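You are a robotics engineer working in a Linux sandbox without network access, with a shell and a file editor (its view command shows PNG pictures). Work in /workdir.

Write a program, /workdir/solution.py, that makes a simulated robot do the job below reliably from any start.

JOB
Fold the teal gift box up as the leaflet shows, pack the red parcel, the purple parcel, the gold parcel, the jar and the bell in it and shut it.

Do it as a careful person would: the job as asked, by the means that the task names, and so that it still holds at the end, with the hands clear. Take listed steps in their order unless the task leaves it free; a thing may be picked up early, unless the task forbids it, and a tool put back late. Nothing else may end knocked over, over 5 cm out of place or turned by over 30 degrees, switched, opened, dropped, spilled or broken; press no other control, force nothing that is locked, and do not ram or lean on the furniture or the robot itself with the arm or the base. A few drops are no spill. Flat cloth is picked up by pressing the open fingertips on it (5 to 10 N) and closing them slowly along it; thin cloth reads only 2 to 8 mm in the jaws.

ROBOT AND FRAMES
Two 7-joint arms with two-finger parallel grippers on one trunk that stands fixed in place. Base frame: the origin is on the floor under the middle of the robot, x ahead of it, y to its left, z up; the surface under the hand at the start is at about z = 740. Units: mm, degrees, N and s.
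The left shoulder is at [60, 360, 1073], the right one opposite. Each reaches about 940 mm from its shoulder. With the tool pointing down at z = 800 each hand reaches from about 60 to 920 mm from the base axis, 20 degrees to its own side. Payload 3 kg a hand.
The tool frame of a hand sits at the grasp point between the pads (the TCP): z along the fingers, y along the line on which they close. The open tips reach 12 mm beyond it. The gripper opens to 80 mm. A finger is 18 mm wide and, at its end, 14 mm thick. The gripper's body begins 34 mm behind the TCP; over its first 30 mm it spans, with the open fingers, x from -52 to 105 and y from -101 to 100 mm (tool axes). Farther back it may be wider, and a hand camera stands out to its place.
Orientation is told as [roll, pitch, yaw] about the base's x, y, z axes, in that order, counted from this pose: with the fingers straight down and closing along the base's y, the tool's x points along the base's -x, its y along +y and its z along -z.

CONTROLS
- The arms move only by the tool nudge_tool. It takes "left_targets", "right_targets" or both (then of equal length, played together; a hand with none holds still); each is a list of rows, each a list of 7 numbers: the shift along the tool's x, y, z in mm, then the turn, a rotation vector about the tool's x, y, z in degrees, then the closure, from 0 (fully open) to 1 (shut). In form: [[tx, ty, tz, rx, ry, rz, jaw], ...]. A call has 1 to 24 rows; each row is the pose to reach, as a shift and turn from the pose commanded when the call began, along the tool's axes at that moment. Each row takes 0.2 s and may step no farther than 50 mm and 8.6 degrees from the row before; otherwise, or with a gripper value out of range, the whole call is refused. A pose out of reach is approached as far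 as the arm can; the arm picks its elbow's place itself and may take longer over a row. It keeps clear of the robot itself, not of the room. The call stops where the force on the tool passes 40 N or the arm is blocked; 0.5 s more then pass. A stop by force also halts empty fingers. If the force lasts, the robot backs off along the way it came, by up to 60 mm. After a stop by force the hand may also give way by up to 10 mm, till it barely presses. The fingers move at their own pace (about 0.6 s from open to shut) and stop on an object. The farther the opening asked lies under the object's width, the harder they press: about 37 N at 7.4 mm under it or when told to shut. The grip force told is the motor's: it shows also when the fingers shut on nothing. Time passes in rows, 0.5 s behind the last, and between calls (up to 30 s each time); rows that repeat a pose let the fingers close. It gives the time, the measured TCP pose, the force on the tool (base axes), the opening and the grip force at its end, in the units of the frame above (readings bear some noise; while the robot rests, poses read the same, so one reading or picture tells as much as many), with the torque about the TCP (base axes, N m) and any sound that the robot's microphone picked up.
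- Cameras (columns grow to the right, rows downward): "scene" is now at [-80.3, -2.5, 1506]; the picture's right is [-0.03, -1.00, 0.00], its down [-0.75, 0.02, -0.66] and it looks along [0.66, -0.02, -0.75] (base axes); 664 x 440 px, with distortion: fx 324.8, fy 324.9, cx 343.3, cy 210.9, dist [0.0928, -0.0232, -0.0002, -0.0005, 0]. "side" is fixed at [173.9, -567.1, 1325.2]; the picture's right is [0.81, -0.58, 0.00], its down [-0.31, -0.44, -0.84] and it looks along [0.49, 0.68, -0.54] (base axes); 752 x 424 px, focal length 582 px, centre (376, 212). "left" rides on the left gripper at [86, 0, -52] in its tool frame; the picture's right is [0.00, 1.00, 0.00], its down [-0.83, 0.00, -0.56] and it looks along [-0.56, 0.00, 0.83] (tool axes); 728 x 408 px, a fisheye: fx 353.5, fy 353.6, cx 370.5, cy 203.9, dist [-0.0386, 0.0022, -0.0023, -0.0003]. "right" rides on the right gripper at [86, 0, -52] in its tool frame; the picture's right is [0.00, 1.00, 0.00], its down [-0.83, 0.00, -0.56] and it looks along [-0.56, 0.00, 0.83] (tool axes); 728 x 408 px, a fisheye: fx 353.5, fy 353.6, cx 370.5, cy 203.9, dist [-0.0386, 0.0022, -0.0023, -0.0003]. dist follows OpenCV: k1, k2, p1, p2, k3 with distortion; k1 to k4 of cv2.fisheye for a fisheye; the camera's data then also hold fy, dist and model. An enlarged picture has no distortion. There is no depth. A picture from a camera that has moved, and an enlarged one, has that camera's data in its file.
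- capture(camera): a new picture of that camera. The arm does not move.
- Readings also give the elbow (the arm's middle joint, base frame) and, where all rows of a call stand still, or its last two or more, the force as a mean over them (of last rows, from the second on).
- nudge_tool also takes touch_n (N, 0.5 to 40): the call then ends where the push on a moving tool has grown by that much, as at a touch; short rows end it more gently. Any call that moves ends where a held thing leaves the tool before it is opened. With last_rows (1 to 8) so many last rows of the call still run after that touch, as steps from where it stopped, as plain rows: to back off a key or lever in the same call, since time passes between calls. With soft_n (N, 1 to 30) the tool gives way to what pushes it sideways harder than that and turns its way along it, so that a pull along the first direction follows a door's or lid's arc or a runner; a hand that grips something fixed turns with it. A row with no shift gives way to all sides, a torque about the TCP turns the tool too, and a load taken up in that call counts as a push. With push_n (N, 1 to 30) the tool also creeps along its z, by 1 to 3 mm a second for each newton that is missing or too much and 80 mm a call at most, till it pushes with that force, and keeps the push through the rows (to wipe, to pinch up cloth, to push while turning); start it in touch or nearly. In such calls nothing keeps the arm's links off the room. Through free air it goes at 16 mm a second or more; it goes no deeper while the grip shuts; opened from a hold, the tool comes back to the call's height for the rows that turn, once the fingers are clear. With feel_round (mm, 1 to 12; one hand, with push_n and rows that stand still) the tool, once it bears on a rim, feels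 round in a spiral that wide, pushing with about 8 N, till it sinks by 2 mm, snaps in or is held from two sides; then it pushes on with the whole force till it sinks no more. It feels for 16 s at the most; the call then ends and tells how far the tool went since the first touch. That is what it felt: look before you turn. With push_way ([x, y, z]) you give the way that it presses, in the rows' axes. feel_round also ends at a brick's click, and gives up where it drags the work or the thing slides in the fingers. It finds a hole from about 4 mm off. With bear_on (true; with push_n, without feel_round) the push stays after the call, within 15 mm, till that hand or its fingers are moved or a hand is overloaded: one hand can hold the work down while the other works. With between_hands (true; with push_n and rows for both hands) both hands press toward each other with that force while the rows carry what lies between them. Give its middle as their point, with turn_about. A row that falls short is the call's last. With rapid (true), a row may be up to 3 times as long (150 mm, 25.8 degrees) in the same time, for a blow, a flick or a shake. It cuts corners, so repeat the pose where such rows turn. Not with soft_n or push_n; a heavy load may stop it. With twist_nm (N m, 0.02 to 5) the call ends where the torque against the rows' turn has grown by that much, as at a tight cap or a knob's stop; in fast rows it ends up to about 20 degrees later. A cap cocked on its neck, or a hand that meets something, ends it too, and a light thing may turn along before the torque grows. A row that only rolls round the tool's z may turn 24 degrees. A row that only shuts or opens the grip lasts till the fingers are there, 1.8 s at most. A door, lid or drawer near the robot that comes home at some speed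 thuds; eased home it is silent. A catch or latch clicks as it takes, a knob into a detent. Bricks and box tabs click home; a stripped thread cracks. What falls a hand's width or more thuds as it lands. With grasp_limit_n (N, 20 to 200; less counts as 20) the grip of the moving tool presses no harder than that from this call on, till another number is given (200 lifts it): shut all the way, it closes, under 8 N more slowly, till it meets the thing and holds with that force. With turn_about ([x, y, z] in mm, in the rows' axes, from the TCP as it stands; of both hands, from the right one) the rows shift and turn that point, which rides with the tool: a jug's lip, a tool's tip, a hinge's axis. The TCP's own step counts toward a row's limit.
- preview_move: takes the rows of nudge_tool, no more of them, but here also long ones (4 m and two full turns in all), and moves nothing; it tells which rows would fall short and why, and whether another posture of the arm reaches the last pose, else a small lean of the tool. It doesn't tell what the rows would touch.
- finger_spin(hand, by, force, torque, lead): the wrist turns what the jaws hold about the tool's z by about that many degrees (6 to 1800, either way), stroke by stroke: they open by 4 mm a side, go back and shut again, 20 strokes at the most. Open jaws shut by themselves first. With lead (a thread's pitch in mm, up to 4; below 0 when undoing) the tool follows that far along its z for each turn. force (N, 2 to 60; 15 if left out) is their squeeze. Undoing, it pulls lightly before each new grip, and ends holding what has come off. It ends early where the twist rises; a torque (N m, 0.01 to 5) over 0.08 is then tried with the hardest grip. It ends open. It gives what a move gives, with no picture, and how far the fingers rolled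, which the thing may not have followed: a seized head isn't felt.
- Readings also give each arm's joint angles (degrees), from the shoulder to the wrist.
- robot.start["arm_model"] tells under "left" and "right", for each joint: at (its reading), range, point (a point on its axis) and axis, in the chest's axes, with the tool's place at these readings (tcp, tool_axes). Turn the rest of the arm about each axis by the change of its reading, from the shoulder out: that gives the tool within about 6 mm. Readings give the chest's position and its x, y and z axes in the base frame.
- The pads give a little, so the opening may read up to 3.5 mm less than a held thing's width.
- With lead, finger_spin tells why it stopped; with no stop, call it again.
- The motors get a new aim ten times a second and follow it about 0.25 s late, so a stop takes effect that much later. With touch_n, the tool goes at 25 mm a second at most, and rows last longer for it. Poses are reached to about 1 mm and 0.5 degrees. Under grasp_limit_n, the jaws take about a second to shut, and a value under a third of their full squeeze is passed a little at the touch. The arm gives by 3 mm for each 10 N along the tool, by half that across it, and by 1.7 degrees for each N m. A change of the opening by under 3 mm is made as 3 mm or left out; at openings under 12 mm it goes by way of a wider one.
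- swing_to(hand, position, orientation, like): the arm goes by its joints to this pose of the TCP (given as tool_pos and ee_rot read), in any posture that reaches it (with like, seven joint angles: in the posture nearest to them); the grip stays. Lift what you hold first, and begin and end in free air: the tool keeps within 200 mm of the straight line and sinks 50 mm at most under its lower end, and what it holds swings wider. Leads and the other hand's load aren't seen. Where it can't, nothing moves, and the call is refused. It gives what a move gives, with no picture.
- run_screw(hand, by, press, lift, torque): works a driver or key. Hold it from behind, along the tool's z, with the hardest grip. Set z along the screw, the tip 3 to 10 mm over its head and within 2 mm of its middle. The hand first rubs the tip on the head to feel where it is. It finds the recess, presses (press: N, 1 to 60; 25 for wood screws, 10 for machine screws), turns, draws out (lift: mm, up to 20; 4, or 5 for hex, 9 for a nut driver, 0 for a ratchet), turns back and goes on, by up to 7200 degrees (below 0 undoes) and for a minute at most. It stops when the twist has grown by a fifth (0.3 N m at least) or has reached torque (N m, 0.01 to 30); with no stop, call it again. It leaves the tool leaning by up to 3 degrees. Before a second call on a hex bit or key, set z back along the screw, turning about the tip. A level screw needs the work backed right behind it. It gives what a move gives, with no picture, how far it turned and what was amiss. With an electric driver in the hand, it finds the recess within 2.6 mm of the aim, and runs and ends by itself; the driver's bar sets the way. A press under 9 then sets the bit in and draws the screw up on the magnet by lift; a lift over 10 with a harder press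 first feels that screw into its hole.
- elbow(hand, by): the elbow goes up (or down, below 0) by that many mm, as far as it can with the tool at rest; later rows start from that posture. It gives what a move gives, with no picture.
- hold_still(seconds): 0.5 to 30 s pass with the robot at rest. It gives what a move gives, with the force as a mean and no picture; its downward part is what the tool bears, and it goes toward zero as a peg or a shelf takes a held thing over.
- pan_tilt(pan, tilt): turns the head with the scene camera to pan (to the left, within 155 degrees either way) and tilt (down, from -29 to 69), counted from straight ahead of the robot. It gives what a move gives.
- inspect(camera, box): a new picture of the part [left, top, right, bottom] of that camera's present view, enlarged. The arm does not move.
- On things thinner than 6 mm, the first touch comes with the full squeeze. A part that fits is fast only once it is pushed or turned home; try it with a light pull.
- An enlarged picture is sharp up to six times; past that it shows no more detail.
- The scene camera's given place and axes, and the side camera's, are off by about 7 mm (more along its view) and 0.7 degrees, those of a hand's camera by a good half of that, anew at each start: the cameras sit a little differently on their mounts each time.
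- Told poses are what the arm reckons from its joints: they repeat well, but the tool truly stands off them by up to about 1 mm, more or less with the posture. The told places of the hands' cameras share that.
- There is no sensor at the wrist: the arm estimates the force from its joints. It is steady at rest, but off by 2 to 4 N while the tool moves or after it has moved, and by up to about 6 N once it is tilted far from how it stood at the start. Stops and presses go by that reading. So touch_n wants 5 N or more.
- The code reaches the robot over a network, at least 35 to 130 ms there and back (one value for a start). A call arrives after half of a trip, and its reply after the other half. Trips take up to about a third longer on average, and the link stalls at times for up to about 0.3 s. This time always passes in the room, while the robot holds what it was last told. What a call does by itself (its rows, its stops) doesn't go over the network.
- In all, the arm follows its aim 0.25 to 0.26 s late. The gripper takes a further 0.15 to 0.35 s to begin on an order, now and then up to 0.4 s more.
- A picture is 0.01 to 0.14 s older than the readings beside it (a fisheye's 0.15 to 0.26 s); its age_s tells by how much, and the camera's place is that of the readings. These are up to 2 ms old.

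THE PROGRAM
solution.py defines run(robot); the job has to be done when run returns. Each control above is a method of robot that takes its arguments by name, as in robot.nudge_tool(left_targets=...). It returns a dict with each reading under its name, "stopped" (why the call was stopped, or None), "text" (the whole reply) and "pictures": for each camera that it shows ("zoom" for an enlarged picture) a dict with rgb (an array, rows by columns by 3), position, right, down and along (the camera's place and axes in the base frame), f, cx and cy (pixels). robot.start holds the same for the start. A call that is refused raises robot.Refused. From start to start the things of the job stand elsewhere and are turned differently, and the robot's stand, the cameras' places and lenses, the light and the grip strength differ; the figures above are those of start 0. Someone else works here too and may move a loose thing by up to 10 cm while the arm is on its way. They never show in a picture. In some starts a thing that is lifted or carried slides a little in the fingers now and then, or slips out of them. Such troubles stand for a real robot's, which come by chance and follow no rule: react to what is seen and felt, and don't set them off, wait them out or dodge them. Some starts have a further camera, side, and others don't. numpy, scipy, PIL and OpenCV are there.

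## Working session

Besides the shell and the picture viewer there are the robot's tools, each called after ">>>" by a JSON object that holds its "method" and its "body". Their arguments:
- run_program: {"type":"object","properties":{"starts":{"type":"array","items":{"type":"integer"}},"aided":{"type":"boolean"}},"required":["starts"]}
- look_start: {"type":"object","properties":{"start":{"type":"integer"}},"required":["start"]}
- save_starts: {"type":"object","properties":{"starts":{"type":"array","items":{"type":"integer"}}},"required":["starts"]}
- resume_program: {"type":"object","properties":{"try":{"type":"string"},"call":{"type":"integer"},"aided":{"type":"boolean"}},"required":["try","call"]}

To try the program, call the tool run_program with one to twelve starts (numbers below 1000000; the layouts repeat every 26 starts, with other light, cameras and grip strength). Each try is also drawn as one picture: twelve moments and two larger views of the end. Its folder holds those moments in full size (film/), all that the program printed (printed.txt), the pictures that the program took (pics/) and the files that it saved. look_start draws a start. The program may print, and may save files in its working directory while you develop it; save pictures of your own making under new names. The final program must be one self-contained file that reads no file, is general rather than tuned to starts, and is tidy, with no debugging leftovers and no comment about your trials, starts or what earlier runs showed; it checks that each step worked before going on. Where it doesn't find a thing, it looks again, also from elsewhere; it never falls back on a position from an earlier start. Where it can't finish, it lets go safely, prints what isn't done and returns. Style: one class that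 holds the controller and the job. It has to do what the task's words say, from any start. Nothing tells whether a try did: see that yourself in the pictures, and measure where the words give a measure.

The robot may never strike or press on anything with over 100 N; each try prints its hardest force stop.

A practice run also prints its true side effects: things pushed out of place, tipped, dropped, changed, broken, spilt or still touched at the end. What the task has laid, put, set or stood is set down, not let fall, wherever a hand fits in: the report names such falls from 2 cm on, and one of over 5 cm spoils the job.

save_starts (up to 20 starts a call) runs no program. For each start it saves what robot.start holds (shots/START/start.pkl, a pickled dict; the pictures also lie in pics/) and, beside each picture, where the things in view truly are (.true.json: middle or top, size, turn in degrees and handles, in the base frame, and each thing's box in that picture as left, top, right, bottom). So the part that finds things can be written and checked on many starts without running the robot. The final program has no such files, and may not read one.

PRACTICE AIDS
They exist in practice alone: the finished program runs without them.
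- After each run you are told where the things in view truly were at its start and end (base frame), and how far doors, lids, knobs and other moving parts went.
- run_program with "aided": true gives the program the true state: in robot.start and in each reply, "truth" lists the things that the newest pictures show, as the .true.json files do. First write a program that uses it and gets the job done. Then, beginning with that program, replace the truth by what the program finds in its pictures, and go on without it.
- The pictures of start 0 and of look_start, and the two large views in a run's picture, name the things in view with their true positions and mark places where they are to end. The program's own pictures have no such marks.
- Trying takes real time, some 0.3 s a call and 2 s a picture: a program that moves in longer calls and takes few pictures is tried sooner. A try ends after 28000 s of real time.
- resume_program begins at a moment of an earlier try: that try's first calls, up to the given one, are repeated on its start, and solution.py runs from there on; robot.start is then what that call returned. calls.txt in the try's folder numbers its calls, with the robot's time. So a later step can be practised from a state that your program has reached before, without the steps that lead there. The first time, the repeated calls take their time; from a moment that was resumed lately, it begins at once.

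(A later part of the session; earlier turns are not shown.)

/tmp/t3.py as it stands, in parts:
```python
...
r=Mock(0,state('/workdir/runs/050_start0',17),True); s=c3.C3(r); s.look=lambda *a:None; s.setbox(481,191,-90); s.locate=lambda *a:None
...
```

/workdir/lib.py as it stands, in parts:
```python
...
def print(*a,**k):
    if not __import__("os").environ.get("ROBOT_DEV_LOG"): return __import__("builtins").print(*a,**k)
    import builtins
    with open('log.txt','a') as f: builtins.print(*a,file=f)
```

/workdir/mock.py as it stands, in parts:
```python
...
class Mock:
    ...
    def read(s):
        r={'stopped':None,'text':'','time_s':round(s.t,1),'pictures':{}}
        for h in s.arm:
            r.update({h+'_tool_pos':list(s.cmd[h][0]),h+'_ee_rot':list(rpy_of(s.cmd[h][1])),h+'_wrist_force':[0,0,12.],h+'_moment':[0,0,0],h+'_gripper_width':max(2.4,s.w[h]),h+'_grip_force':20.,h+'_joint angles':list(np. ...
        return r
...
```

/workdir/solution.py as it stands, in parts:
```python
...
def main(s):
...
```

```bash
cd /workdir && cat can.py c2.py c3.py solution.py; cat /tmp/t3.py
```

```text
from fold import *
SH={'left':V(60,360,0),'right':V(60,-360,0)}
HAND={1:'right',-1:'left'}
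up=lambda p,dz:(p[0]+UP*dz,*p[1:])
class Abort(Exception): pass
class Can(Job2):
    def park(s,h,z=200):
        sg=1 if h=='right' else -1
        return s.at((sg*300,20,z),s.T(90+sg*90),60)
    def move(s,soft=False,**k):
        r=super().move(**k)
        if not soft and (r['stopped'] or 'short by' in r['text']): s.show('ABORT'); raise Abort()
        return r
    def M(s,h): return s.B.T@np.array(s.last[h+'_moment'])*1000
    def carry(s,path,A=79):
        h='left'; R=s.T(-90)
        pose=lambda z,w:s.at((-121.5-2*(w>31),45,z),R,w,(0,0,12))
        s.go(h,pose(100,36),pose(24,36),pose(24,30),pose(24,0)); s.show('pinch',[h])
        cur=V(*s.o[:2],s.yaw); way=[up(pose(24,0),3)]
        for q in path:
            n=int(max(abs(q[2]-cur[2])/6,np.hypot(*(q-cur)[:2])/20))+1
            for x in np.linspace(cur,q,n+1)[1:]: s.setbox(*x); way.append(up(pose(24,0),3))
            cur=q
        s.go(h,*way,pose(24,0),pose(24,0)); s.show('carried',[h])
        s.go(h,pose(24,30)); s.go(h,pose(90,30)); s.show('up',[h])
    def side(s,h,sg,a0,v,top=156,lean=-12):
        def push(a,out=0):
            a=max(a,a0); c=min(6,2.2/sin(min(a,90)))+max(0,a-135)/10-out; w=50 if a<60 else 30 if a<85 else 20
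            if a<90: r,z=L*cos(a)+1.5*sin(a),max(3.5,1.5+L*sin(a)-1.5*cos(a)-6-a/25)
            else: r,z=(L-9)*cos(a)+1.5*sin(a),1.5+(L-9)*sin(a)-1.5*cos(a)
            if a>90: z-=c*sin(a-90); c*=cos(a-90)
            R=turn((0,sg,0),2)@s.T(-90*np.sign(v),lean*min(1,max(0,a-a0)/50))
            return s.at((sg*(121.5+r-c),v,z),R,w,(0,w/2*np.sign(R[0,1]*sg),12))
        s.go(h,*[up(push(0,13),dz) for dz in (90,25,8,2,0)],push(0,7),push(0,3),*[push(a) for a in (a0,a0+4,a0+9,a0+15,38,46)]); s.show('45',[h])
        s.go(h,*[push(a) for a in np.linspace(55,136,9)]); s.show('136',[h])
        s.go(h,*[push(a) for a in np.linspace(141,top,4)]); s.show('top',[h])
        s.call('hold_still',seconds=2); s.show('held',[h])
        s.go(h,push(140),push(120),push(102),push(92,3),push(90,14),up(push(90,14),70)); s.show('rel',[h])
    def press(s,h,u,v,psi,lean=-10,w=50,depth=7,roll=0):
        pose=lambda z:s.at((u,v,z),turn((0,1,0),roll)@s.T(psi,lean),w,(8,0,12))
        s.go(h,pose(100),pose(25),pose(9),pose(5),pose(3),pose(3-depth/2),pose(3-depth)); s.show('hold',[h])
    def rock(s,h,sg,psi,D=9,P=24,top=28):
        H=V(sg*121.5,0,0); e=V(sg,0,0); ax=np.cross(UP,e); R1=s.T(psi); sy=np.sign(R1[:,1]@e)
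        def inner(z,w,phi,wc): return s.at(H-e*D+UP*z,turn(ax,-phi)@R1,wc,(0,-sy*(w/2+9),12))
        def show(t): print('  ',t,s.tip(h,(0,sy*s.wd(h)/2,12)),s.tip(h,(0,-sy*(s.wd(h)/2+9),12)),f"{np.degrees(np.arcsin(sy*s.R(h)[2,1])):.1f} F{s.B.T@s.F(h)} w{s.wd(h)} g{s.g(h)}",s.angles())
        w=L+3+D-9
        s.go(h,*[inner(z,w,-2,w) for z in (70,30,12,7,5,3.5,2,0,-2)]); show('touch')
        zt=s.tip(h,(0,-sy*(w/2+9),12))[2]; k=np.clip(s.F(h)[2]/(zt+2),1.8,3); zi=zt-P/k
        wc=w-3.2
        s.go(h,inner(zi,w,-2,w),inner(zi,w,-2,wc),step=3); show(f'press k{k:.1f}')
        for i in range(4):
            if s.g(h)>11: break
            wc-=3.2; s.go(h,(None,None,J(wc))); show('sq')
        w=s.wd(h)+2
        s.go(h,*[inner(zi,w,phi,wc) for phi in (2,6,10,14,18)]); show('18')
        if s.g(h)<9: wc-=3.2; w-=1.5
        s.go(h,*[inner(zi,w,phi,wc) for phi in (18,20,23,26,top,top,top,top,top)]); show('rocked'); ok=s.g(h)>3
        s.go(h,inner(zi,w,20,wc),inner(zi,w,13,wc),inner(3,w,11,w+6),inner(6,w,11,w+6),inner(12,w,11,w+6),inner(70,w,3,w+6)); show('rel')
        return ok
    def sides(s,a0,top=141,w=60,lean=-4):
        def push(sg,a,out=0):
            a=max(a,a0[sg]); c=min(6,1.9/sin(min(a,90)))-out
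            if a<90: r,z=L*cos(a)+1.5*sin(a),max(3.5,1.5+L*sin(a)-1.5*cos(a)-7-a/45)
            else: r,z=(L-9)*cos(a)+1.5*sin(a),1.5+(L-9)*sin(a)-1.5*cos(a)
            if a>90: z-=c*sin(a-90)/2; c*=cos(a-90)
            return s.at((sg*(121.5+r-c),0,z),s.T(90+90*sg,lean),w,(-8.5,0,12))
        both=lambda f:s.move(left=f(-1),right=f(1)); m=min(a0.values())
        both(lambda sg:[up(push(sg,0,13),dz) for dz in (110,25,8,2,0)]); s.show('down')
        both(lambda sg:[push(sg,0,7),push(sg,0,3),*[push(sg,a) for a in (m,m+4,m+9,m+15,38,46)]]); s.show('45')
        both(lambda sg:[push(sg,a) for a in np.linspace(55,top,10)]); s.show('top')
        s.call('hold_still',seconds=4); s.show('held')
        both(lambda sg:[push(sg,120),push(sg,100),push(sg,80,3),push(sg,70,8),up(push(sg,70,8),70)]); s.show('rel')
    def hold(s,sg,u=55,v=0,lean=-10,w=50,depth=7):
        h=HAND[sg]; pose=lambda z:s.at((sg*u,v,z),s.T(90+90*sg,lean),w,(8,0,12))
        s.go(h,pose(100),pose(25),pose(9),pose(5),pose(3),pose(3-depth/2),pose(3-depth)); s.show('hold',[h])
    def ear(s,sg,sv,A=87,top=160,z=24,dwell=1.5):
        h=HAND[sg]; R=s.T(90); sy=np.sign(R[0,1]*sg)
        def P(a,w,out=0,A=A):
            n=V(sg*sin(A),0,-cos(A)); e=V(0,sv,0)*cos(a)-n*sin(a); m=n*cos(a)+V(0,sv,0)*sin(a)
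            c=V(sg*(121.5+(z+8)*cos(A)),sv*71,0)+e*(43 if a<90 else 34 if a<120 else 34+(a-120)/8)+m*(1.5+out)
            c+=V(sg*10*(a<90),sv*9,0); c[2]=z
            return s.at(c,R,w,(0,-sy*w/2,12))
        g=38*np.tan(np.radians(180-top))+3.2
        s.go(h,up(P(-60,64,9),70),P(-60,64,9),P(-48,60),*[P(a,56) for a in (-36,-24,-12,0,12,25,40,55,70,85,100,115)]); s.show('115',[h])
        s.go(h,P(125,42,A=88),P(135,42,A=88),P(145,28,A=89),P(top-5,28,A=90),P(top,g,A=90)); s.show(f'top g{s.g(h)}',[h])
        s.call('hold_still',seconds=dwell)
        s.go(h,P(145,40,A=88),P(130,56),P(115,56),P(100,56,2),P(91,56,8),up(P(91,56,8),60)); s.show('rel',[h])
    def lift(s,h,sv,u,v0,Ls,a,c,tilt,out=0,w=80,dz=8):
        R=turn((-sv,0,0),tilt)@s.T(180 if h=='right' else 0)
        return s.at((u,v0+sv*(Ls*cos(a)+1.5*sin(a)-c+out),1.5+Ls*sin(a)-1.5*cos(a)-dz),R,w,(0,w/2*np.sign(R[1,1]*sv),12))
    def front(s,u=42,t=22,lean=-12):
        h='right'; Rt=lambda t:turn((1,0,0),t)@s.T(180,lean); R=Rt(t); sy=np.sign(R[1,1])
        ledge=lambda v,z:s.at((u,v,z),R,80,(0,-sy*40,-6))
        def B(a,out=0):
            if a<68: return ledge(-74-87*cos(a)-(1.5+out)*sin(a),1.5+87*sin(a)-(1.5+out)*cos(a))
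            return s.at((u,-74-70*cos(a)-(1.5+out)*sin(a),1.5+70*sin(a)-(1.5+out)*cos(a)),R,80,(0,-sy*40,12))
        s.go(h,ledge(-186,110),ledge(-186,20),ledge(-186,-4),ledge(-174,-4),ledge(-162,-4),*[B(a) for a in (3,8,15,23,31,39,48,57,66,75,84,92,96,96)]); s.show('96',[h])
        s.go(h,B(84),B(70),B(58),B(48),B(45,8),up(B(45,8),10),ledge(-170,90),ledge(-185,125)); s.show('rel',[h])
    def roll(s,u=48,w=37,lean=-12):
        h='right'; Rt=lambda t:turn((1,0,0),t)@s.T(180,lean); sy=np.sign(Rt(0)[1,1]); d=lambda a:V(0,-cos(a),sin(a))
        def A(f,c,r,t,back,out=0,wc=w):
            top=min(90,max(c/2,c-12))
            return s.at(V(u,-74,1.5)+45*d(f)+7*d(f+top)+r*d(f+c)+(1.5+out)*d(f+c-90),Rt(t),wc,(0,sy*(wc/2+back),12))
        s.go(h,up(A(45,0,34,5,10,28),55),A(45,0,34,5,10,28),A(45,0,34,5,10,5),*[A(f,8,34,5,10) for f in (55,65,75,83,90)]); s.show('90',[h])
        for pts in (((90,22,34,5,10),(90,34,34,5,10),(90,46,35,5,10)),((90,58,36,8,10),(90,70,36,12,10)),((90,80,27,16,0),(90,90,27,16,0)),((90,100,27,16,0),(90,112,28,12,0)),((90,124,31,6,0),(90,135,36,0,0))):
            s.go(h,*[A(*p,-3) for p in pts]); s.show(f'over {pts[-1]}',[h])
            if s.F(h)[2]>25: raise Abort()
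        s.look((0,-70,20),120)
        for wc,z in ((28,17),(20,14),(12,12)):
            s.go(h,s.at((u,-76+wc/2,z),Rt(0),wc,(0,0,12))); s.show(f'w{wc} g{s.g(h)}',[h])
        s.go(h,s.at((u,-70.5,12),Rt(0),0,(0,0,12))); s.show(f'shut g{s.g(h)}',[h])
        s.go(h,s.at((u,-70.5,12),Rt(0),30,(0,0,12))); s.show(f'open',[h])
    def ratchet(s,h,sg,psi,P=22):
        e=V(sg,0,0); ax=np.cross(UP,e); R1=s.T(psi); sy=np.sign(R1[:,1]@e)
        def inner(z,w,phi,wc=None): return s.at(e*(121.5-D)+UP*z,turn(ax,-phi)@R1,w if wc is None else wc,(0,-sy*(w/2+9),12))
        def show(t): print('  ',t,s.tip(h,(0,sy*s.wd(h)/2,12))[::2],s.tip(h,(0,-sy*(s.wd(h)/2+9),12))[::2],f"{np.degrees(np.arcsin(sy*s.R(h)[2,1])):.1f} F{(s.B.T@s.F(h))[::2]} w{s.wd(h)} g{s.g(h)} t{s.last['time_s']}",np.array(s.last[h+'_joint angles']).astype(int)[[0,2,4,5]],s.angles())
        def squeeze(wc,g,n):
            for i in range(n):
                if s.g(h)>g: break
                wc-=3.2; s.go(h,(None,None,J(wc)),(None,None,J(wc))); show('sq')
            return wc
        w=51; D=10
        s.go(h,*[inner(z,w,-2) for z in (70,30,12,7,5,3.5,2,0,-2)]); show('touch')
        zt=s.tip(h,(0,-sy*(w/2+9),12))[2]; k=np.clip(s.F(h)[2]/(zt+2),1.8,3); zi=zt-P/k
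        for n,(D,wc) in enumerate(((10,44),(14,47),(13,35))):
            s.go(h,inner(zt+.3,w,-2),inner(zt+.3,(w+wc)/2,-2,wc),inner(zt+.3,wc,-2)); show('close')
            if n==2 and s.g(h)<9: break
            s.go(h,inner(zi,wc,-2),inner(zi,wc,-2,wc-3.2),step=4); show('sq')
            wc=squeeze(wc-3.2,12,2)
            seen=s.tip(h,(0,sy*s.wd(h)/2,12))[0]*sg-121.5-(44.5,43.4,41)[n]
            w=s.wd(h)+1
            if n==0: s.go(h,inner(zi,w,31,wc),turn=1.5)
            else:
                for phi in (9,20):
                    s.go(h,inner(zi,s.wd(h),phi,wc),turn=3); show(f'ph{phi}'); wc=squeeze(wc,8,1)
                s.go(h,inner(zi,s.wd(h),31,wc),turn=3)
            show('top'); w=s.wd(h)
            s.go(h,*[inner(zi,w,31,wc)]*3,inner(zt,w,31,wc),inner(zt+2,w+4,31,57),inner(zt+2,57,31),inner(zt+2,57,-2)); show('back'); w=57
            s.o=s.o+s.B@e*(seen-3); print('   est',s.o)
        s.go(h,inner(zt,20,-1,20),inner(zt+1,8,0,0),inner(zt+1,6,0,0)); show('shut')
from can import *
class C2(Can):
    def lift_side(s,h,sg,psi,P=22,D=10,tilt=10):
        e=V(sg,0,0); ax=np.cross(UP,e); R1=s.T(psi); sy=np.sign(R1[:,1]@e)
        def inner(z,w,phi,wc=None): return s.at(e*(121.5-D)+UP*z,turn(ax,-phi)@R1,w if wc is None else wc,(0,-sy*(w/2+9),12))
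        def show(t): print('  ',t,s.tip(h,(0,sy*s.wd(h)/2,12))[::2],f"{np.degrees(np.arcsin(sy*s.R(h)[2,1])):.1f} F{(s.B.T@s.F(h))[::2]} w{s.wd(h)} g{s.g(h)} t{s.last['time_s']}",s.angles())
        w=51; wc=44
        s.go(h,*[inner(z,w,-2) for z in (70,30,12,7,5,3.5,2,0,-2)]); show('touch')
        zt=s.tip(h,(0,-sy*(w/2+9),12))[2]; k=np.clip(s.F(h)[2]/(zt+2),1.8,3); zi=zt-P/k
        s.go(h,inner(zt+.3,w,-2),inner(zt+.3,(w+wc)/2,-2,wc),inner(zt+.3,wc,-2))
        s.go(h,inner(zi,wc,-2),inner(zi,wc,-2,wc-3.2),step=4); wc-=3.2; show('sq')
        for i in range(2):
            if s.g(h)>12: break
            wc-=3.2; s.go(h,(None,None,J(wc))); show('sq')
        w=s.wd(h)+1
        z0=s.tip(h,(0,sy*s.wd(h)/2,12))[2]
        s.go(h,inner(zi,w,31,wc),turn=2.5); show('top'); w=s.wd(h)
        s.call('hold_still',seconds=2)
        s.go(h,inner(zt,w,31,wc),inner(zt+2,w+4,31,54),inner(zt+2,54,31),inner(zt+8,54,0)); show('back')
        def outer(r,z,phi,w,wc=None): return s.at(e*(121.5+r)+UP*z,turn(ax,-phi)@R1,w if wc is None else wc,(0,sy*w/2,12))
        mid=lambda r,z,phi,w:s.at(e*(121.5+r)+UP*z,turn(ax,-phi)@R1,w,(0,0,12))
        z=z0+2.2
        for w in (28,36):
            s.go(h,outer(50,z+10,-tilt,54),outer(48,z+5,-tilt,44,w),outer(46,z+2,-tilt,w),outer(43,z+.5,-tilt,w),outer(39,z,-tilt,w),outer(35,z,-tilt,w),outer(32,z,-tilt,w)); show('under')
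            s.go(h,outer(32,z,-tilt,w-2,0),outer(32,z,-tilt,w-5,0),outer(32,z,-tilt,22,0),outer(32,z,-tilt,20,0)); show('shut')
            r=s.go(h,outer(32,z+4,-tilt,16,0),outer(32,z+9,-tilt,13,0),outer(32,z+15,-tilt,10,0),outer(30,z+21,-8,8,0),outer(28,z+26,-4,6,0),outer(25,z+30,0,6,0),soft=True); show('0')
            if not r['stopped']:
                psi=np.clip((s.wd(h)-2.6)*11,0,40)
                r=s.go(h,outer(10,41,psi,5,0),turn=4,step=4,soft=True); show(f'turn {psi:.0f}')
            if not r['stopped']: break
            s.go(h,(s.pos(h)+UP*15,None,J(54))); s.locate()
        s.call('hold_still',seconds=1)
        s.o=s.o+s.B@e*4; print('  est',s.o)
        s.go(h,mid(4,42,psi,64),mid(8,44,psi/2,64),mid(10,36,0,64),mid(10,14,0,64)); show('open')
        s.go(h,mid(8,14,0,0),mid(6,14,0,0),mid(4,17,0,0),mid(2,21,0,0),mid(0,25,0,0),mid(0,28,0,0)); show('deep')
        s.cmd[h]=(V(*s.cmd[h][0][:2],s.pos(h)[2]),s.cmd[h][1])
    def drag(s,h,path):
        p=s.loc(s.cmd[h][0]); R=s.B.T@s.cmd[h][1]; pose=lambda dz:s.at(p+UP*dz,R,0)
        cur=V(*s.o[:2],s.yaw); way=[pose(4)]
        for q in path:
            n=int(max(abs(q[2]-cur[2])/6,np.hypot(*(q-cur)[:2])/20))+1
            for x in np.linspace(cur,q,n+1)[1:]: s.setbox(*x); way.append(pose(4))
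            cur=q
        s.go(h,*way,pose(1),pose(1)); s.show('carried',[h])
    def let_go(s,h,sg):
        p=s.loc(s.cmd[h][0]); R=s.B.T@s.cmd[h][1]; e=V(sg,0,0)
        s.go(h,s.at(p,R,40),s.at(p+UP*70,R,40)); s.show('let go',[h])
    def side(s,h,sg,a0,v,psi=90,top=158,lean=0,dwell=8):
        R=s.T(psi,lean); sy=np.sign(R[0,1]*sg)
        def push(a,out=0):
            c=2+max(0,a-135)/10-out
            if a<90: r,z=L*cos(a)+1.5*sin(a),1.5+L*sin(a)-1.5*cos(a)-9
            else: r,z=(L-9)*cos(a)+1.5*sin(a),1.5+(L-9)*sin(a)-1.5*cos(a)
            if a>90: z-=c*sin(a-90); c*=cos(a-90)
            return s.at((sg*(121.5+r-c),v,z),R,0,(0,-sy*(13 if a<90 else 10),12))
        s.go(h,up(push(a0,16),70),push(a0,16),push(a0,5),*[push(a) for a in np.linspace(a0,136,10)]); s.show('136',[h])
        s.go(h,*[push(a) for a in np.linspace(141,top,4)]); s.show('top',[h])
        s.call('hold_still',seconds=dwell); s.show('held',[h])
        s.go(h,push(140),push(120),push(102),push(92,3),push(90,14),up(push(90,14),70)); s.show('rel',[h])
from c2 import *
class C3(C2):
    def locate(s,lid=False):
        t=s.truth['teal gift box']; s.setbox(*t['centre'][:2],t['yaw'])
        if lid: s.o=s.o+s.B@V(0,74.2*(cos(t['tilt'])-1),0)
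    def back(s,x,ur=60,ul=-70):
        RR=s.T(180,-8); RL=s.T(0,-10); sy=np.sign(RL[1,1])
        wall=lambda z,w,t=0:s.at((ur,-70.6,z),turn((1,0,0),t)@RR,w,(0,0,12))
        s.go('right',wall(14,30),wall(12,0),wall(12,0)); s.show('pinch',['right'])
        s.o[0]=x
        s.go('right',wall(30,0,2.5),wall(30,0,2.5),step=10); s.show('up',['right'])
        ledge=lambda v,z:s.at((ul,v,z),RL,80,(0,sy*40,-6))
        s.go('left',ledge(312,130),ledge(312,50),ledge(312,24),ledge(300,24),ledge(287,24),ledge(287,38)); s.show('hook')
        def B(a,out=0):
            if a<66: return ledge(74.2+213*cos(a)+(1.5+out)*sin(a),1.5+213*sin(a)-(1.5+out)*cos(a))
            return s.at((ul,74.2+198*cos(a)+(1.5+out)*sin(a),1.5+198*sin(a)-(1.5+out)*cos(a)),RL,80,(0,sy*40,12))
        s.move(right=[wall(20,0,1),wall(11,0)],left=[B(11),B(13)]); s.show('down')
        s.go('left',*[B(a) for a in np.linspace(19,62,8)]); s.show('62')
        s.go('left',*[B(a) for a in (69,76,83,89,95,100)]); s.show('100')
        s.call('hold_still',seconds=2)
        def F(a,w,t=0,dz=0,r=14):
            return s.at(V(ul,74.2+183.3*cos(a),1.5+183.3*sin(a)+dz)+V(0,-sin(t),cos(t))*r,turn((1,0,0),t)@RL,w,(0,0,12))
        s.go('left',F(96,80),F(96,0),F(96,0),F(96,0)); s.show('flap')
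        s.go('left',*[F(a,0) for a in (88,80,72)]); s.show('72')
        s.go('right',wall(11,40),wall(11,40),up(wall(11,40),60),s.at((200,-70,130),RR,40)); s.show('off')
        s.go('left',*[F(a,0) for a in np.linspace(64,0,9)],F(0,0,0,-1)); s.show('flat')
        s.go('left',F(0,0,28,-1),turn=5); s.show('twist'); s.call('hold_still',seconds=1)
        s.go('left',F(0,0,-12),F(0,40,-12),up(F(0,40,0),60)); s.show('rel')
    def over(s,h,H,e,L,a0,R,top=158,dwell=6):
        H=V(*H); e=V(*e); sy=np.sign(R[:,1]@e)
        def push(a,out=0):
            c=2+max(0,a-135)/10-out
            if a<90: r,z=L*cos(a)+1.5*sin(a),1.5+L*sin(a)-1.5*cos(a)-9
            else: r,z=(L-9)*cos(a)+1.5*sin(a),1.5+(L-9)*sin(a)-1.5*cos(a)
            if a>90: z-=c*sin(a-90); c*=cos(a-90)
            return s.at(H+e*(r-c)+UP*z,R,0,(0,-sy*(13 if a<90 else 10),12))
        s.go(h,up(push(a0,16),60),push(a0,16),push(a0,5),*[push(a) for a in np.linspace(a0,136,10)]); s.show('136',[h])
        s.go(h,*[push(a) for a in np.linspace(141,top,4)]); s.show('top',[h])
        s.call('hold_still',seconds=dwell); s.show('held',[h])
        s.go(h,push(140),push(120),push(102),push(92,3),push(90,14),up(push(90,14),70)); s.show('rel',[h])
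    def crease(s,h,H,e,L,R1,P=22,D=10,tilt=10):
        H=V(*H); e=V(*e); ax=np.cross(UP,e); sy=np.sign(R1[:,1]@e); k=L/44.5
        def inner(z,w,phi,wc=None): return s.at(H-e*D+UP*z,turn(ax,-phi)@R1,w if wc is None else wc,(0,-sy*(w/2+9),12))
        def show(t): print('  ',t,s.tip(h,(0,sy*s.wd(h)/2,12))[::2],f"{np.degrees(np.arcsin(sy*s.R(h)[2,1])):.1f} F{(s.B.T@s.F(h))[::2]} w{s.wd(h)} g{s.g(h)} t{s.last['time_s']}",s.angles())
        w=L+6.5; wc=L-.5
        s.go(h,*[inner(z,w,-2) for z in (70,30,12,7,5,3.5,2,0,-2)]); show('touch')
        zt=s.tip(h,(0,-sy*(w/2+9),12))[2]; zi=zt-P/np.clip(s.F(h)[2]/(zt+2),1.8,3)
        s.go(h,inner(zt+.3,w,-2),inner(zt+.3,(w+wc)/2,-2,wc),inner(zt+.3,wc,-2))
        s.go(h,inner(zi,wc,-2),inner(zi,wc,-2,wc-3.2),step=4); wc-=3.2; show('sq')
        for i in range(2):
            if s.g(h)>12: break
            wc-=3.2; s.go(h,(None,None,J(wc))); show('sq')
        w=s.wd(h)+1; z0=s.tip(h,(0,sy*s.wd(h)/2,12))[2]; top=31 if L>40 else 29.5
        s.go(h,inner(zi,w,top,wc),turn=2.5); show('top'); w=s.wd(h); W=L+10
        s.call('hold_still',seconds=2)
        s.go(h,inner(zt,w,top,wc),inner(zt+2,w+4,top,W),inner(zt+2,W,top),inner(zt+8,W,0)); show('back')
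        def outer(r,z,phi,w,wc=None): return s.at(H+e*(L-r)+UP*z,turn(ax,-phi)@R1,w if wc is None else wc,(0,sy*w/2,12))
        z=z0+2.2; w=28*k
        s.go(h,outer(-5.5,z+10,-tilt,W),outer(-3.5,z+5,-tilt,W-10,w),outer(-1.5,z+2,-tilt,w),outer(1.5,z+.5,-tilt,w),outer(5.5,z,-tilt,w),outer(9.5,z,-tilt,w),outer(12.5,z,-tilt,w)); show('under')
        s.go(h,*[outer(12.5,z,-tilt,x*k,0) for x in (26,23,22,20)]); show('shut')
        s.go(h,*[outer(r,z+dz*k,t,x*k,0) for r,dz,t,x in ((12.5,4,-tilt,16),(12.5,9,-tilt,13),(12.5,15,-tilt,10),(14,21,-8,8),(16,26,-4,6),(19,30,0,6))]); show('0')
        psi=np.clip((s.wd(h)-2.6)*11,0,40)
        s.go(h,outer(L-10,.92*L,psi,5,0),turn=4,step=4); show(f'turn {psi:.0f}')
        s.call('hold_still',seconds=1)
        s.go(h,outer(L-10,.92*L,psi,5,50),outer(L-35,L+5,psi/2,50),outer(L-40,L+50,0,50)); show('open')
import sys,os; sys.path.insert(0,'/workdir'); os.environ['ROBOT_DEV_LOG']='1'
from c3 import *
def run(robot):
    try: main(C3(robot))
    except Abort: pass
def main(s):
    s.locate()
    s.back(460); s.locate(True); s.look((0,150,50),220)
    s.go('right',s.at((200,190,150),s.T(180,-10),60))
    s.press('right',70,190,180,w=60,depth=8); s.locate(True)
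    s.over('left',(-50,257.5,0),(0,1,0),36.5,62,s.T(0,-10),top=168); s.locate(True)
    s.rise('right',90); s.go('right',s.at((260,150,150),s.T(180,-10),60)); s.locate(True)
    s.crease('left',(-116.4,200,0),(-1,0,0),34.5,s.T(-90)); s.locate(True)
    s.press('right',55,195,180,w=50); s.locate(True)
    s.over('left',(-116.4,200,0),(-1,0,0),34.5,45,s.T(-90),top=155); s.locate(True)
    s.rise('right',90); s.go('left',s.at((-260,150,150),s.T(0,-10),50))
    s.crease('right',(116.4,200,0),(1,0,0),34.5,s.T(270)); s.locate(True)
    s.press('left',-55,195,0,w=50); s.locate(True)
    s.over('right',(116.4,200,0),(1,0,0),34.5,45,s.T(270),top=155); s.locate(True)
    s.rise('left',90); s.look((0,150,50),220)
import sys; sys.path.insert(0,'/workdir')
from mock import *
import builtins,solution,c3,c2,can,fold,lib
for m in (c3,c2,lib,can,fold): m.print=lambda *a,**k:None
r=Mock(0,state('/workdir/runs/050_start0',17),True); s=c3.C3(r); s.look=lambda *a:None; s.setbox(481,191,-90); s.locate=lambda *a:None
def show(t,*a):
    builtins.print(t,[l[1] for l in r.log],min([l[3] for l in r.log]or[0]),'err',max([l[2] for l in r.log]or[0]),'dq',max([l[4] for l in r.log]or[0])); r.log.clear()
s.show=show
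solution.main(s)
```

```bash
cd /workdir && cat mock.py arm.py q m p; sed -i 's/,17),True/,16),True/' /tmp/t3.py; python /tmp/t3.py; tail -5 runs/050_start0/calls.txt | cut -c1-200; ls runs/050_start0
```

```text
"""Kinematic stand-in for the robot: reports reach, joint margins and arm-arm gap."""
from arm import *
import copy,builtins
class Refused(Exception): pass
class Mock:
    Refused=Refused
    def __init__(s,n=0,state=None,quiet=False):
        s.start=pickle.load(open(f'/workdir/shots/{n}/start.pkl','rb')); st=state or s.start
        s.arm={h:Arm(s.start['arm_model'][h],np.array(s.start['chest position'])) for h in ('left','right')}
        s.q={h:np.radians(st[h+'_joint angles']) for h in s.arm}; s.w={h:st[h+'_gripper_width'] for h in s.arm}
        s.cmd={h:(np.array(st[h+'_tool_pos']),rot(st[h+'_ee_rot'])) for h in s.arm}; s.t=0; s.log=[]; s.quiet=quiet; s.tag=''
        s.start={**s.start,**s.read()}
    def read(s):
        r={'stopped':None,'text':'','time_s':round(s.t,1),'pictures':{}}
        for h in s.arm:
            r.update({h+'_tool_pos':list(s.cmd[h][0]),h+'_ee_rot':list(rpy_of(s.cmd[h][1])),h+'_wrist_force':[0,0,12.],h+'_moment':[0,0,0],h+'_gripper_width':max(2.4,s.w[h]),h+'_grip_force':20.,h+'_joint angles':list(np.degrees(s.q[h])),h+'_elbow':list(s.arm[h].fk(s.q[h])[2][3])})
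        return r
    def gap(s): return gap(balls(s.arm['left'].rods(s.q['left'],IN['left'])),balls(s.arm['right'].rods(s.q['right'],IN['right'])))
    def nudge_tool(s,left_targets=None,right_targets=None,**k):
        T={h:t for h,t in (('left',left_targets),('right',right_targets)) if t}; c0=dict(s.cmd); g=999; err=0; lim=(999,''); dq=0
        for i in range(len(next(iter(T.values())))):
            for h,t in T.items():
                p0,R0_=c0[h]; p=p0+R0_@np.array(t[i][:3]); R=R0_@Rot.from_rotvec(t[i][3:6],degrees=True).as_matrix()
                q,e=s.arm[h].ik(s.q[h],p,R); dq=max(dq,np.degrees(abs(q-s.q[h])).max()); s.q[h]=q; s.cmd[h]=(p,R); s.w[h]=80*(1-t[i][6]); err=max(err,e)
                m=np.degrees(np.minimum(q-s.arm[h].rng[:,0],s.arm[h].rng[:,1]-q)); lim=min(lim,(round(m.min()),f'{h[0]}j{m.argmin()+1}'))
            g=min(g,s.gap()); s.t+=.2
        s.t+=.6; s.log.append((s.tag,round(g),round(err),lim,round(dq)))
        if not s.quiet: builtins.print(f'   mock {len(s.log)} {"".join(h[0] for h in T)} gap {g:.0f} err {err:.0f} lim {lim} dq {dq:.0f}')
        return s.read()
    def __getattr__(s,n): return lambda **k:s.read()
IN={'left':-1,'right':1}
def state(run,i):
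    f=open(run+'/trace.pkl','rb'); L=[]
    try:
        while 1: L.append(pickle.load(f))
    except EOFError: pass
    return L[i-1][2]
from lib import *
class Arm:
    def __init__(s,m,chest):
        s.at=np.radians(m['at']); s.rng=np.radians(m['range']); s.pt=np.array(m['point'])+chest; s.ax=np.array(m['axis']); s.ax/=np.linalg.norm(s.ax,axis=1)[:,None]
        s.tcp=np.array(m['tcp'])+chest; s.R=Rot.from_matrix(np.array(m['tool_axes']).T).as_matrix()
        s.K=[np.array([[0,-a[2],a[1]],[a[2],0,-a[0]],[-a[1],a[0],0]]) for a in s.ax]
    def fk(s,q):
        R=np.eye(3); t=np.zeros(3); P=[]; A=[]
        for i in range(7):
            P.append(R@s.pt[i]+t); A.append(R@s.ax[i]); d=q[i]-s.at[i]; K=s.K[i]
            Ri=np.eye(3)+np.sin(d)*K+(1-np.cos(d))*K@K
            t=t+R@(s.pt[i]-Ri@s.pt[i]); R=R@Ri
        return R@s.tcp+t,R@s.R,np.array(P),np.array(A)
    def ik(s,q,p,R,pull=0.0,home=None):
        q=q.copy()
        for it in range(200):
            t,Rt,P,A=s.fk(q)
            e=np.r_[(p-t)/1000,Rot.from_matrix(R@Rt.T).as_rotvec()*0.3]
            n=np.linalg.norm(e)
            if n<3e-4: break
            J=np.vstack([np.cross(A,t-P).T/1000,A.T*0.3]); e*=min(1,0.04/n)
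            Ji=J.T@np.linalg.inv(J@J.T+1e-4*np.eye(6))
            dq=Ji@e
            if pull: dq+=(np.eye(7)-Ji@J)@(home-q)*pull*min(1,n/0.04)
            q=np.clip(q+dq,s.rng[:,0],s.rng[:,1])
        return q,n*1000
    def rods(s,q,inward):
        t,R,P,A=s.fk(q); W=P[4]; f=A[4]*np.sign(A[4]@(W-P[3])); sd=A[5]*inward; z=R[:,2]; x=R[:,0]; y=R[:,1]
        return [(P[0],P[2],65),(P[3]-55*A[3],P[3]+55*A[3],60),(W-350*f,W-190*f,58),(W-180*f+55*sd,W+95*sd,38),(W-5*sd,W+80*sd,52),(W,t-207*z,52),
                (t-250*z,t-150*z,47),(t-128*z-55*y,t-128*z+55*y,42),(t-62*z-78*y,t-62*z+78*y,30),(t-92*z-75*y,t-92*z+75*y,33),
                (t-60*z+90*x,t-100*z+30*x,22),(t-60*z-36*x,t-60*z-36*x,25),(t-10*z-48*y,t-10*z+48*y,20)]
def balls(rods):
    C=[];r=[]
    for a,b,q in rods:
        n=int(np.linalg.norm(b-a)/25)+2; C.append(np.linspace(a,b,n)); r+=[q]*n
    return np.vstack(C),np.array(r)
def gap(A,B):
    return (np.linalg.norm(A[0][:,None]-B[0][None],axis=2)-A[1][:,None]-B[1][None]).min()
#!/bin/bash
# logs of all starts of the last run: ./q [width] [grep pattern]
n=$(ls /workdir/runs | tail -1 | cut -d_ -f1); date +%T
for d in /workdir/runs/${n}_*; do echo "== $(basename $d)"; grep -E "${2:-.}" $d/log.txt 2>/dev/null | sed 's/  */ /g; s/\.0\([],]\)/\1/g' | cut -c1-${1:-220}; tail -3 $d/printed.txt | cut -c1-200; done
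#!/usr/bin/env python3
# montage of last run's pictures: ./m [run-offset|dir] pattern cols width [indices]
import sys,glob,cv2,numpy as np,os
a=sys.argv[1:]
d=sorted(glob.glob('/workdir/runs/*'))[-int(a[0])] if a[0].isdigit() else a[0]
fs=sorted(glob.glob(d+'/pics/'+a[1]+'.png'))+sorted(glob.glob(d+'/'+a[1]+'.png'))
cols=int(a[2]); w=int(a[3])
if len(a)>4: fs=eval('np.array(fs)['+a[4]+']').tolist()
ims=[]
for f in fs:
    i=cv2.imread(f); h=int(w*0.58); s=min(w/i.shape[1],h/i.shape[0]); i=cv2.resize(i,None,fx=s,fy=s,interpolation=cv2.INTER_AREA)
    c=np.zeros((h,w,3),np.uint8); c[:i.shape[0],:i.shape[1]]=i[:h,:w]; cv2.putText(c,os.path.basename(f)[:-4],(4,14),0,.5,(0,255,255),1); ims.append(c)
while len(ims)%cols: ims.append(ims[0]*0)
cv2.imwrite('/workdir/view/m.png',np.vstack([np.hstack(ims[i:i+cols]) for i in range(0,len(ims),cols)])); print(d,len(fs))
#!/bin/bash
d=$(ls -d /workdir/runs/*/ | tail -1); date +%T; echo $d; cat $d/log.txt 2>/dev/null | cut -c1-${1:-260}; tail -5 $d/printed.txt | cut -c1-200
pinch [146] (55, 'rj6') err 0 dq 13
up [148] (53, 'rj4') err 0 dq 2
hook [123] (38, 'lj4') err 0 dq 8
down [127] (53, 'lj2') err 0 dq 2
62 [116] (45, 'lj4') err 0 dq 4
100 [85] (22, 'lj4') err 0 dq 7
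flap [98] (26, 'lj4') err 0 dq 5
72 [111] (35, 'lj4') err 0 dq 5
off [93] (29, 'rj4') err 0 dq 9
flat [203] (49, 'lj2') err 0 dq 5
twist [194] (23, 'lj6') err 0 dq 8
rel [200] (34, 'lj6') err 0 dq 12
hold [168, 55] (31, 'rj2') err 0 dq 8
136 [37] (43, 'lj2') err 0 dq 7
top [33] (49, 'lj2') err 0 dq 1
held [] 0 err 0 dq 0
rel [39] (47, 'lj2') err 0 dq 4
hold [35, 66, 220, 262, 263, 168, 168, 268, 273, 253, 241, 239, 23] (28, 'rj2') err 0 dq 11
136 [2] (53, 'lj2') err 0 dq 3
top [-5] (52, 'lj2') err 0 dq 0
held [] 0 err 0 dq 0
rel [0] (53, 'lj2') err 0 dq 4
hold [31, 44, 214, 262, 263, 173, 171, 261, 277, 260, 244, 243, 34] (0, 'rj2') err 292 dq 48
136 [18] (0, 'rj2') err 312 dq 6
top [9] (0, 'rj2') err 159 dq 1
held [] 0 err 0 dq 0
rel [16] (0, 'rj2') err 315 dq 7
87 210.2 s nudge_tool
88 212.4 s nudge_tool
89 213.7 s nudge_tool
90 215.4 s nudge_tool
91 215.5 s inspect
calls.txt
film
film.png
log.txt
pics
printed.txt
solution.py
trace.pkl
```

View /workdir/view/leaf1.png

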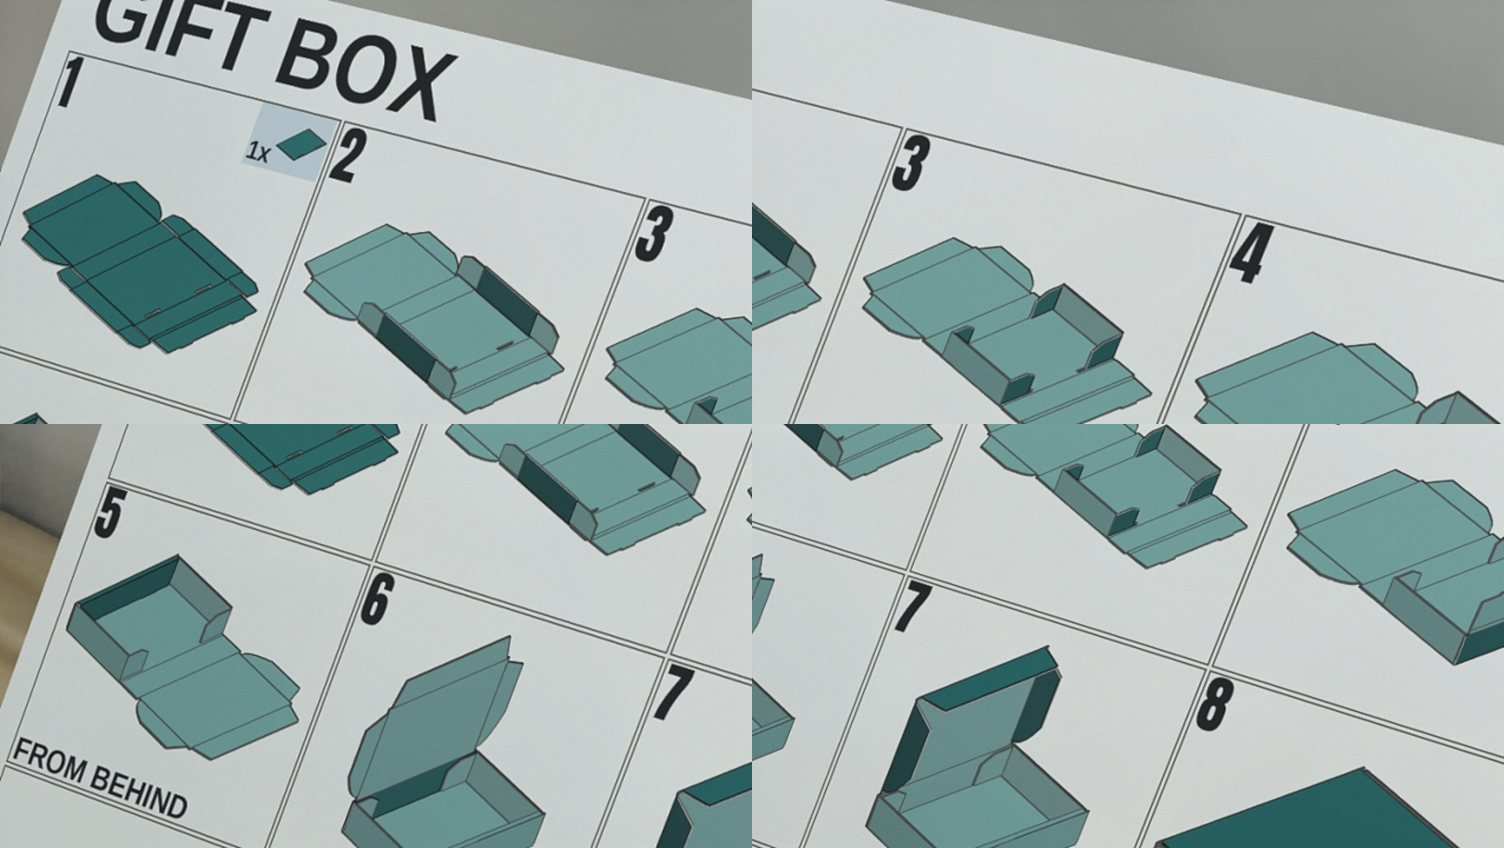

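View /workdir/view/all.png

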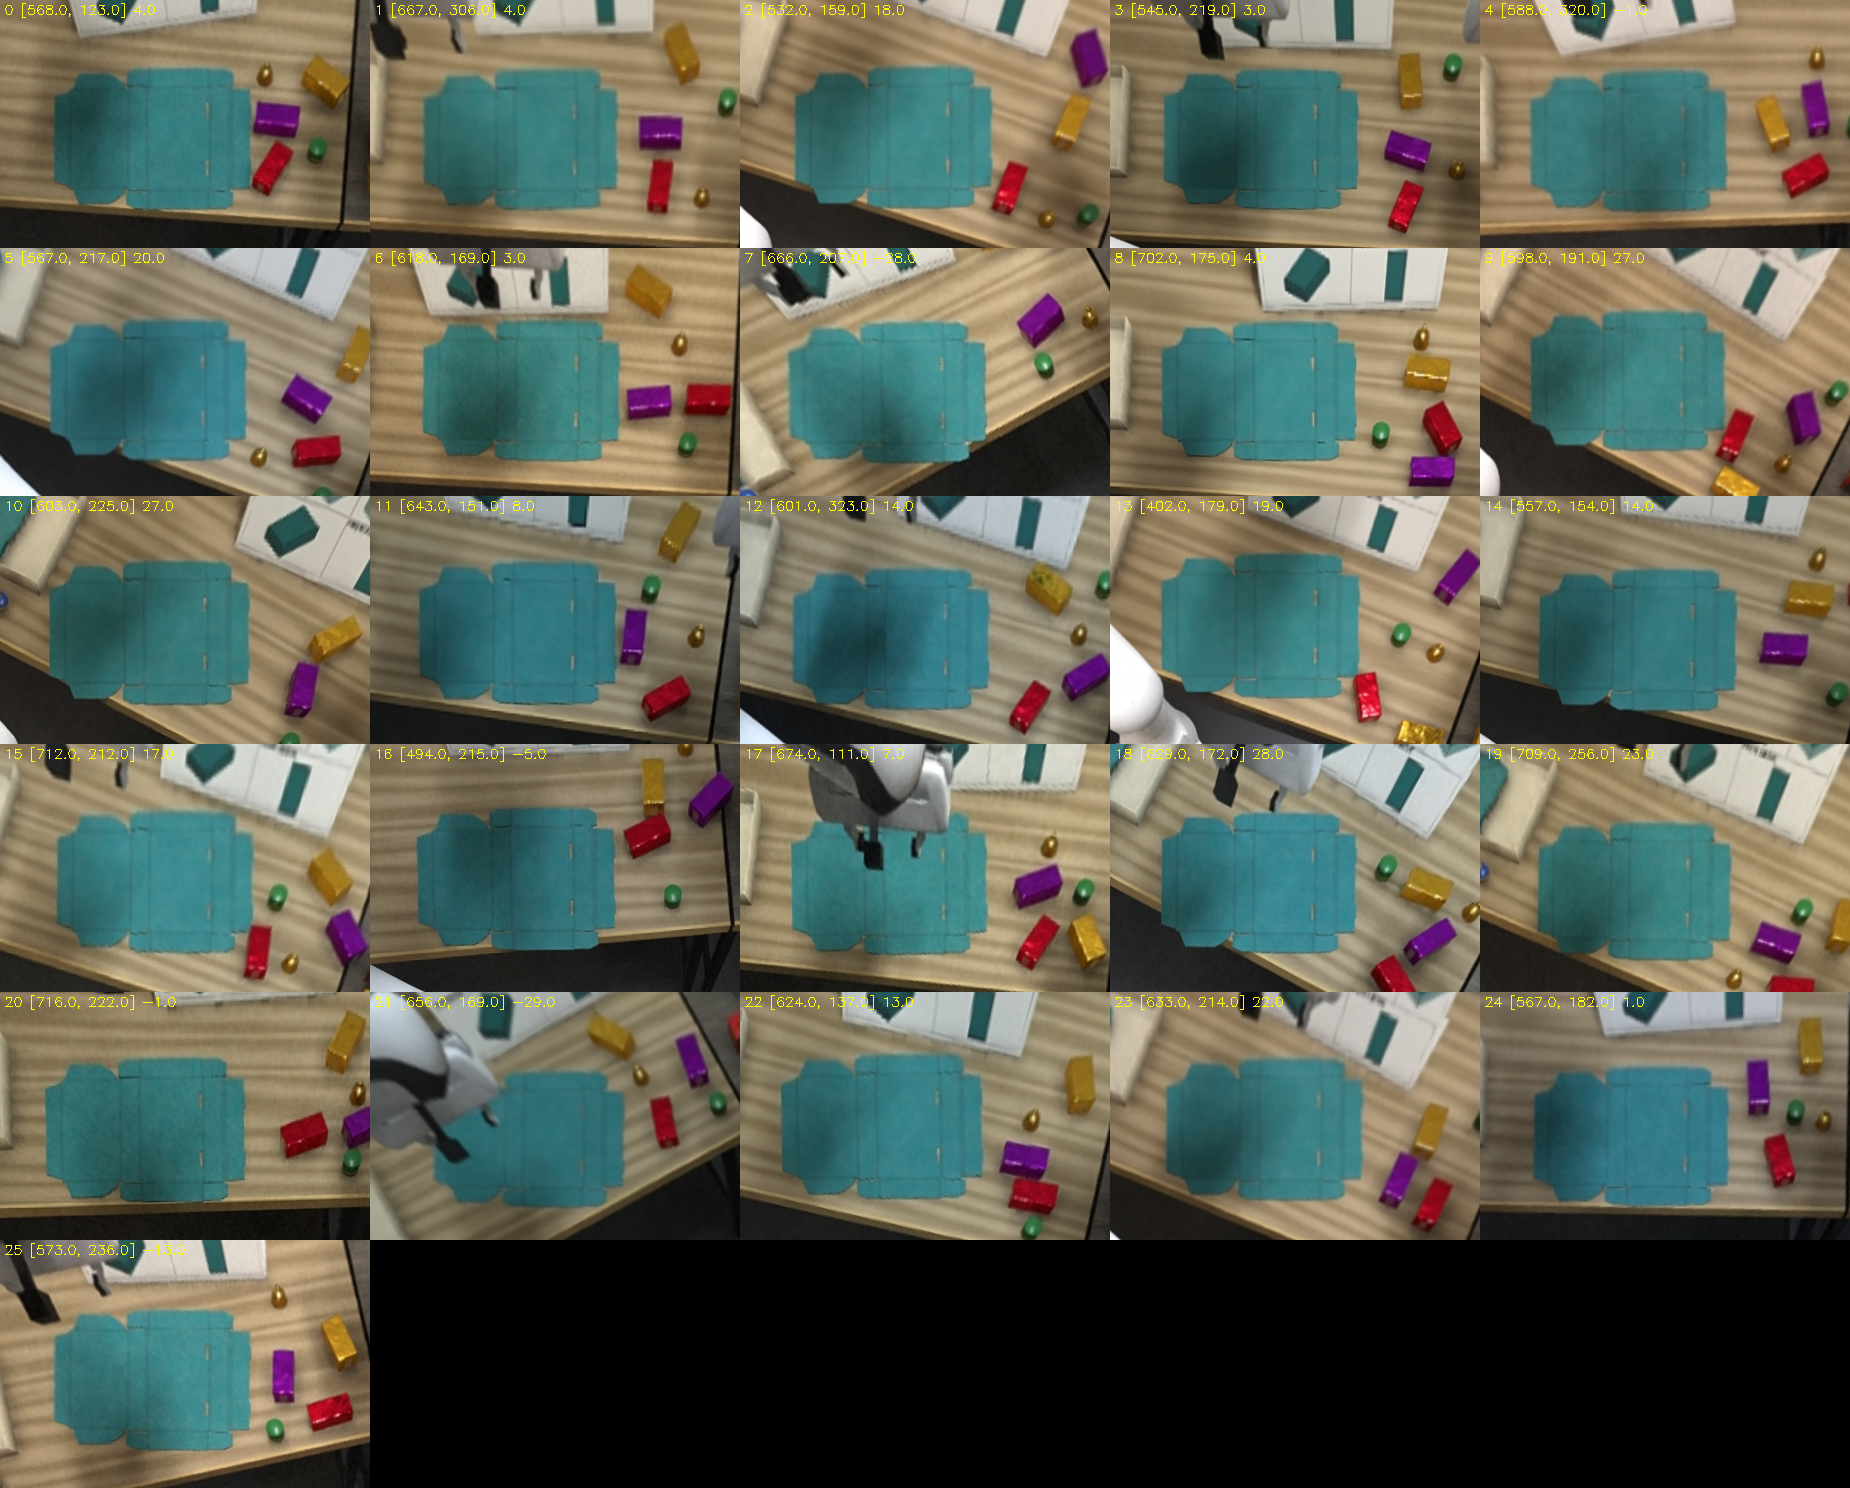

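```bash
cd /workdir && cat > /tmp/t4.py <<'E'
exec(open('/tmp/t3.py').read().replace("solution.main(s)",""))
def show(t,*a):
    builtins.print(t,[(l[1],l[2],l[3][0]) for l in r.log],np.degrees(r.q['right']).astype(int)); r.log.clear()
s.show=show
solution.main(s)
E
python /tmp/t4.py | tail -9
```

```text
136 [(2, 0, 53)] [ 19  70  30  63 -27  46 -41]
top [(-5, 0, 52)] [ 19  70  30  63 -27  46 -41]
held [] [ 19  70  30  63 -27  46 -41]
rel [(0, 0, 53)] [ 19  70  30  63 -27  46 -41]
hold [(31, 0, 30), (44, 0, 50), (214, 0, 32), (262, 0, 31), (263, 0, 30), (173, 8, 7), (171, 187, 0), (261, 218, 0), (277, 194, 0), (260, 216, 0), (244, 208, 0), (243, 292, 0), (34, 0, 50)] [  35   99    0    6    0  119 -145]
136 [(18, 312, 0)] [  36   99    0    6    0  100 -143]
top [(9, 159, 0)] [  36   99    0    6    0   97 -143]
held [] [  36   99    0    6    0   97 -143]
rel [(16, 315, 0)] [  34   99    0    6    0  123 -145]
```

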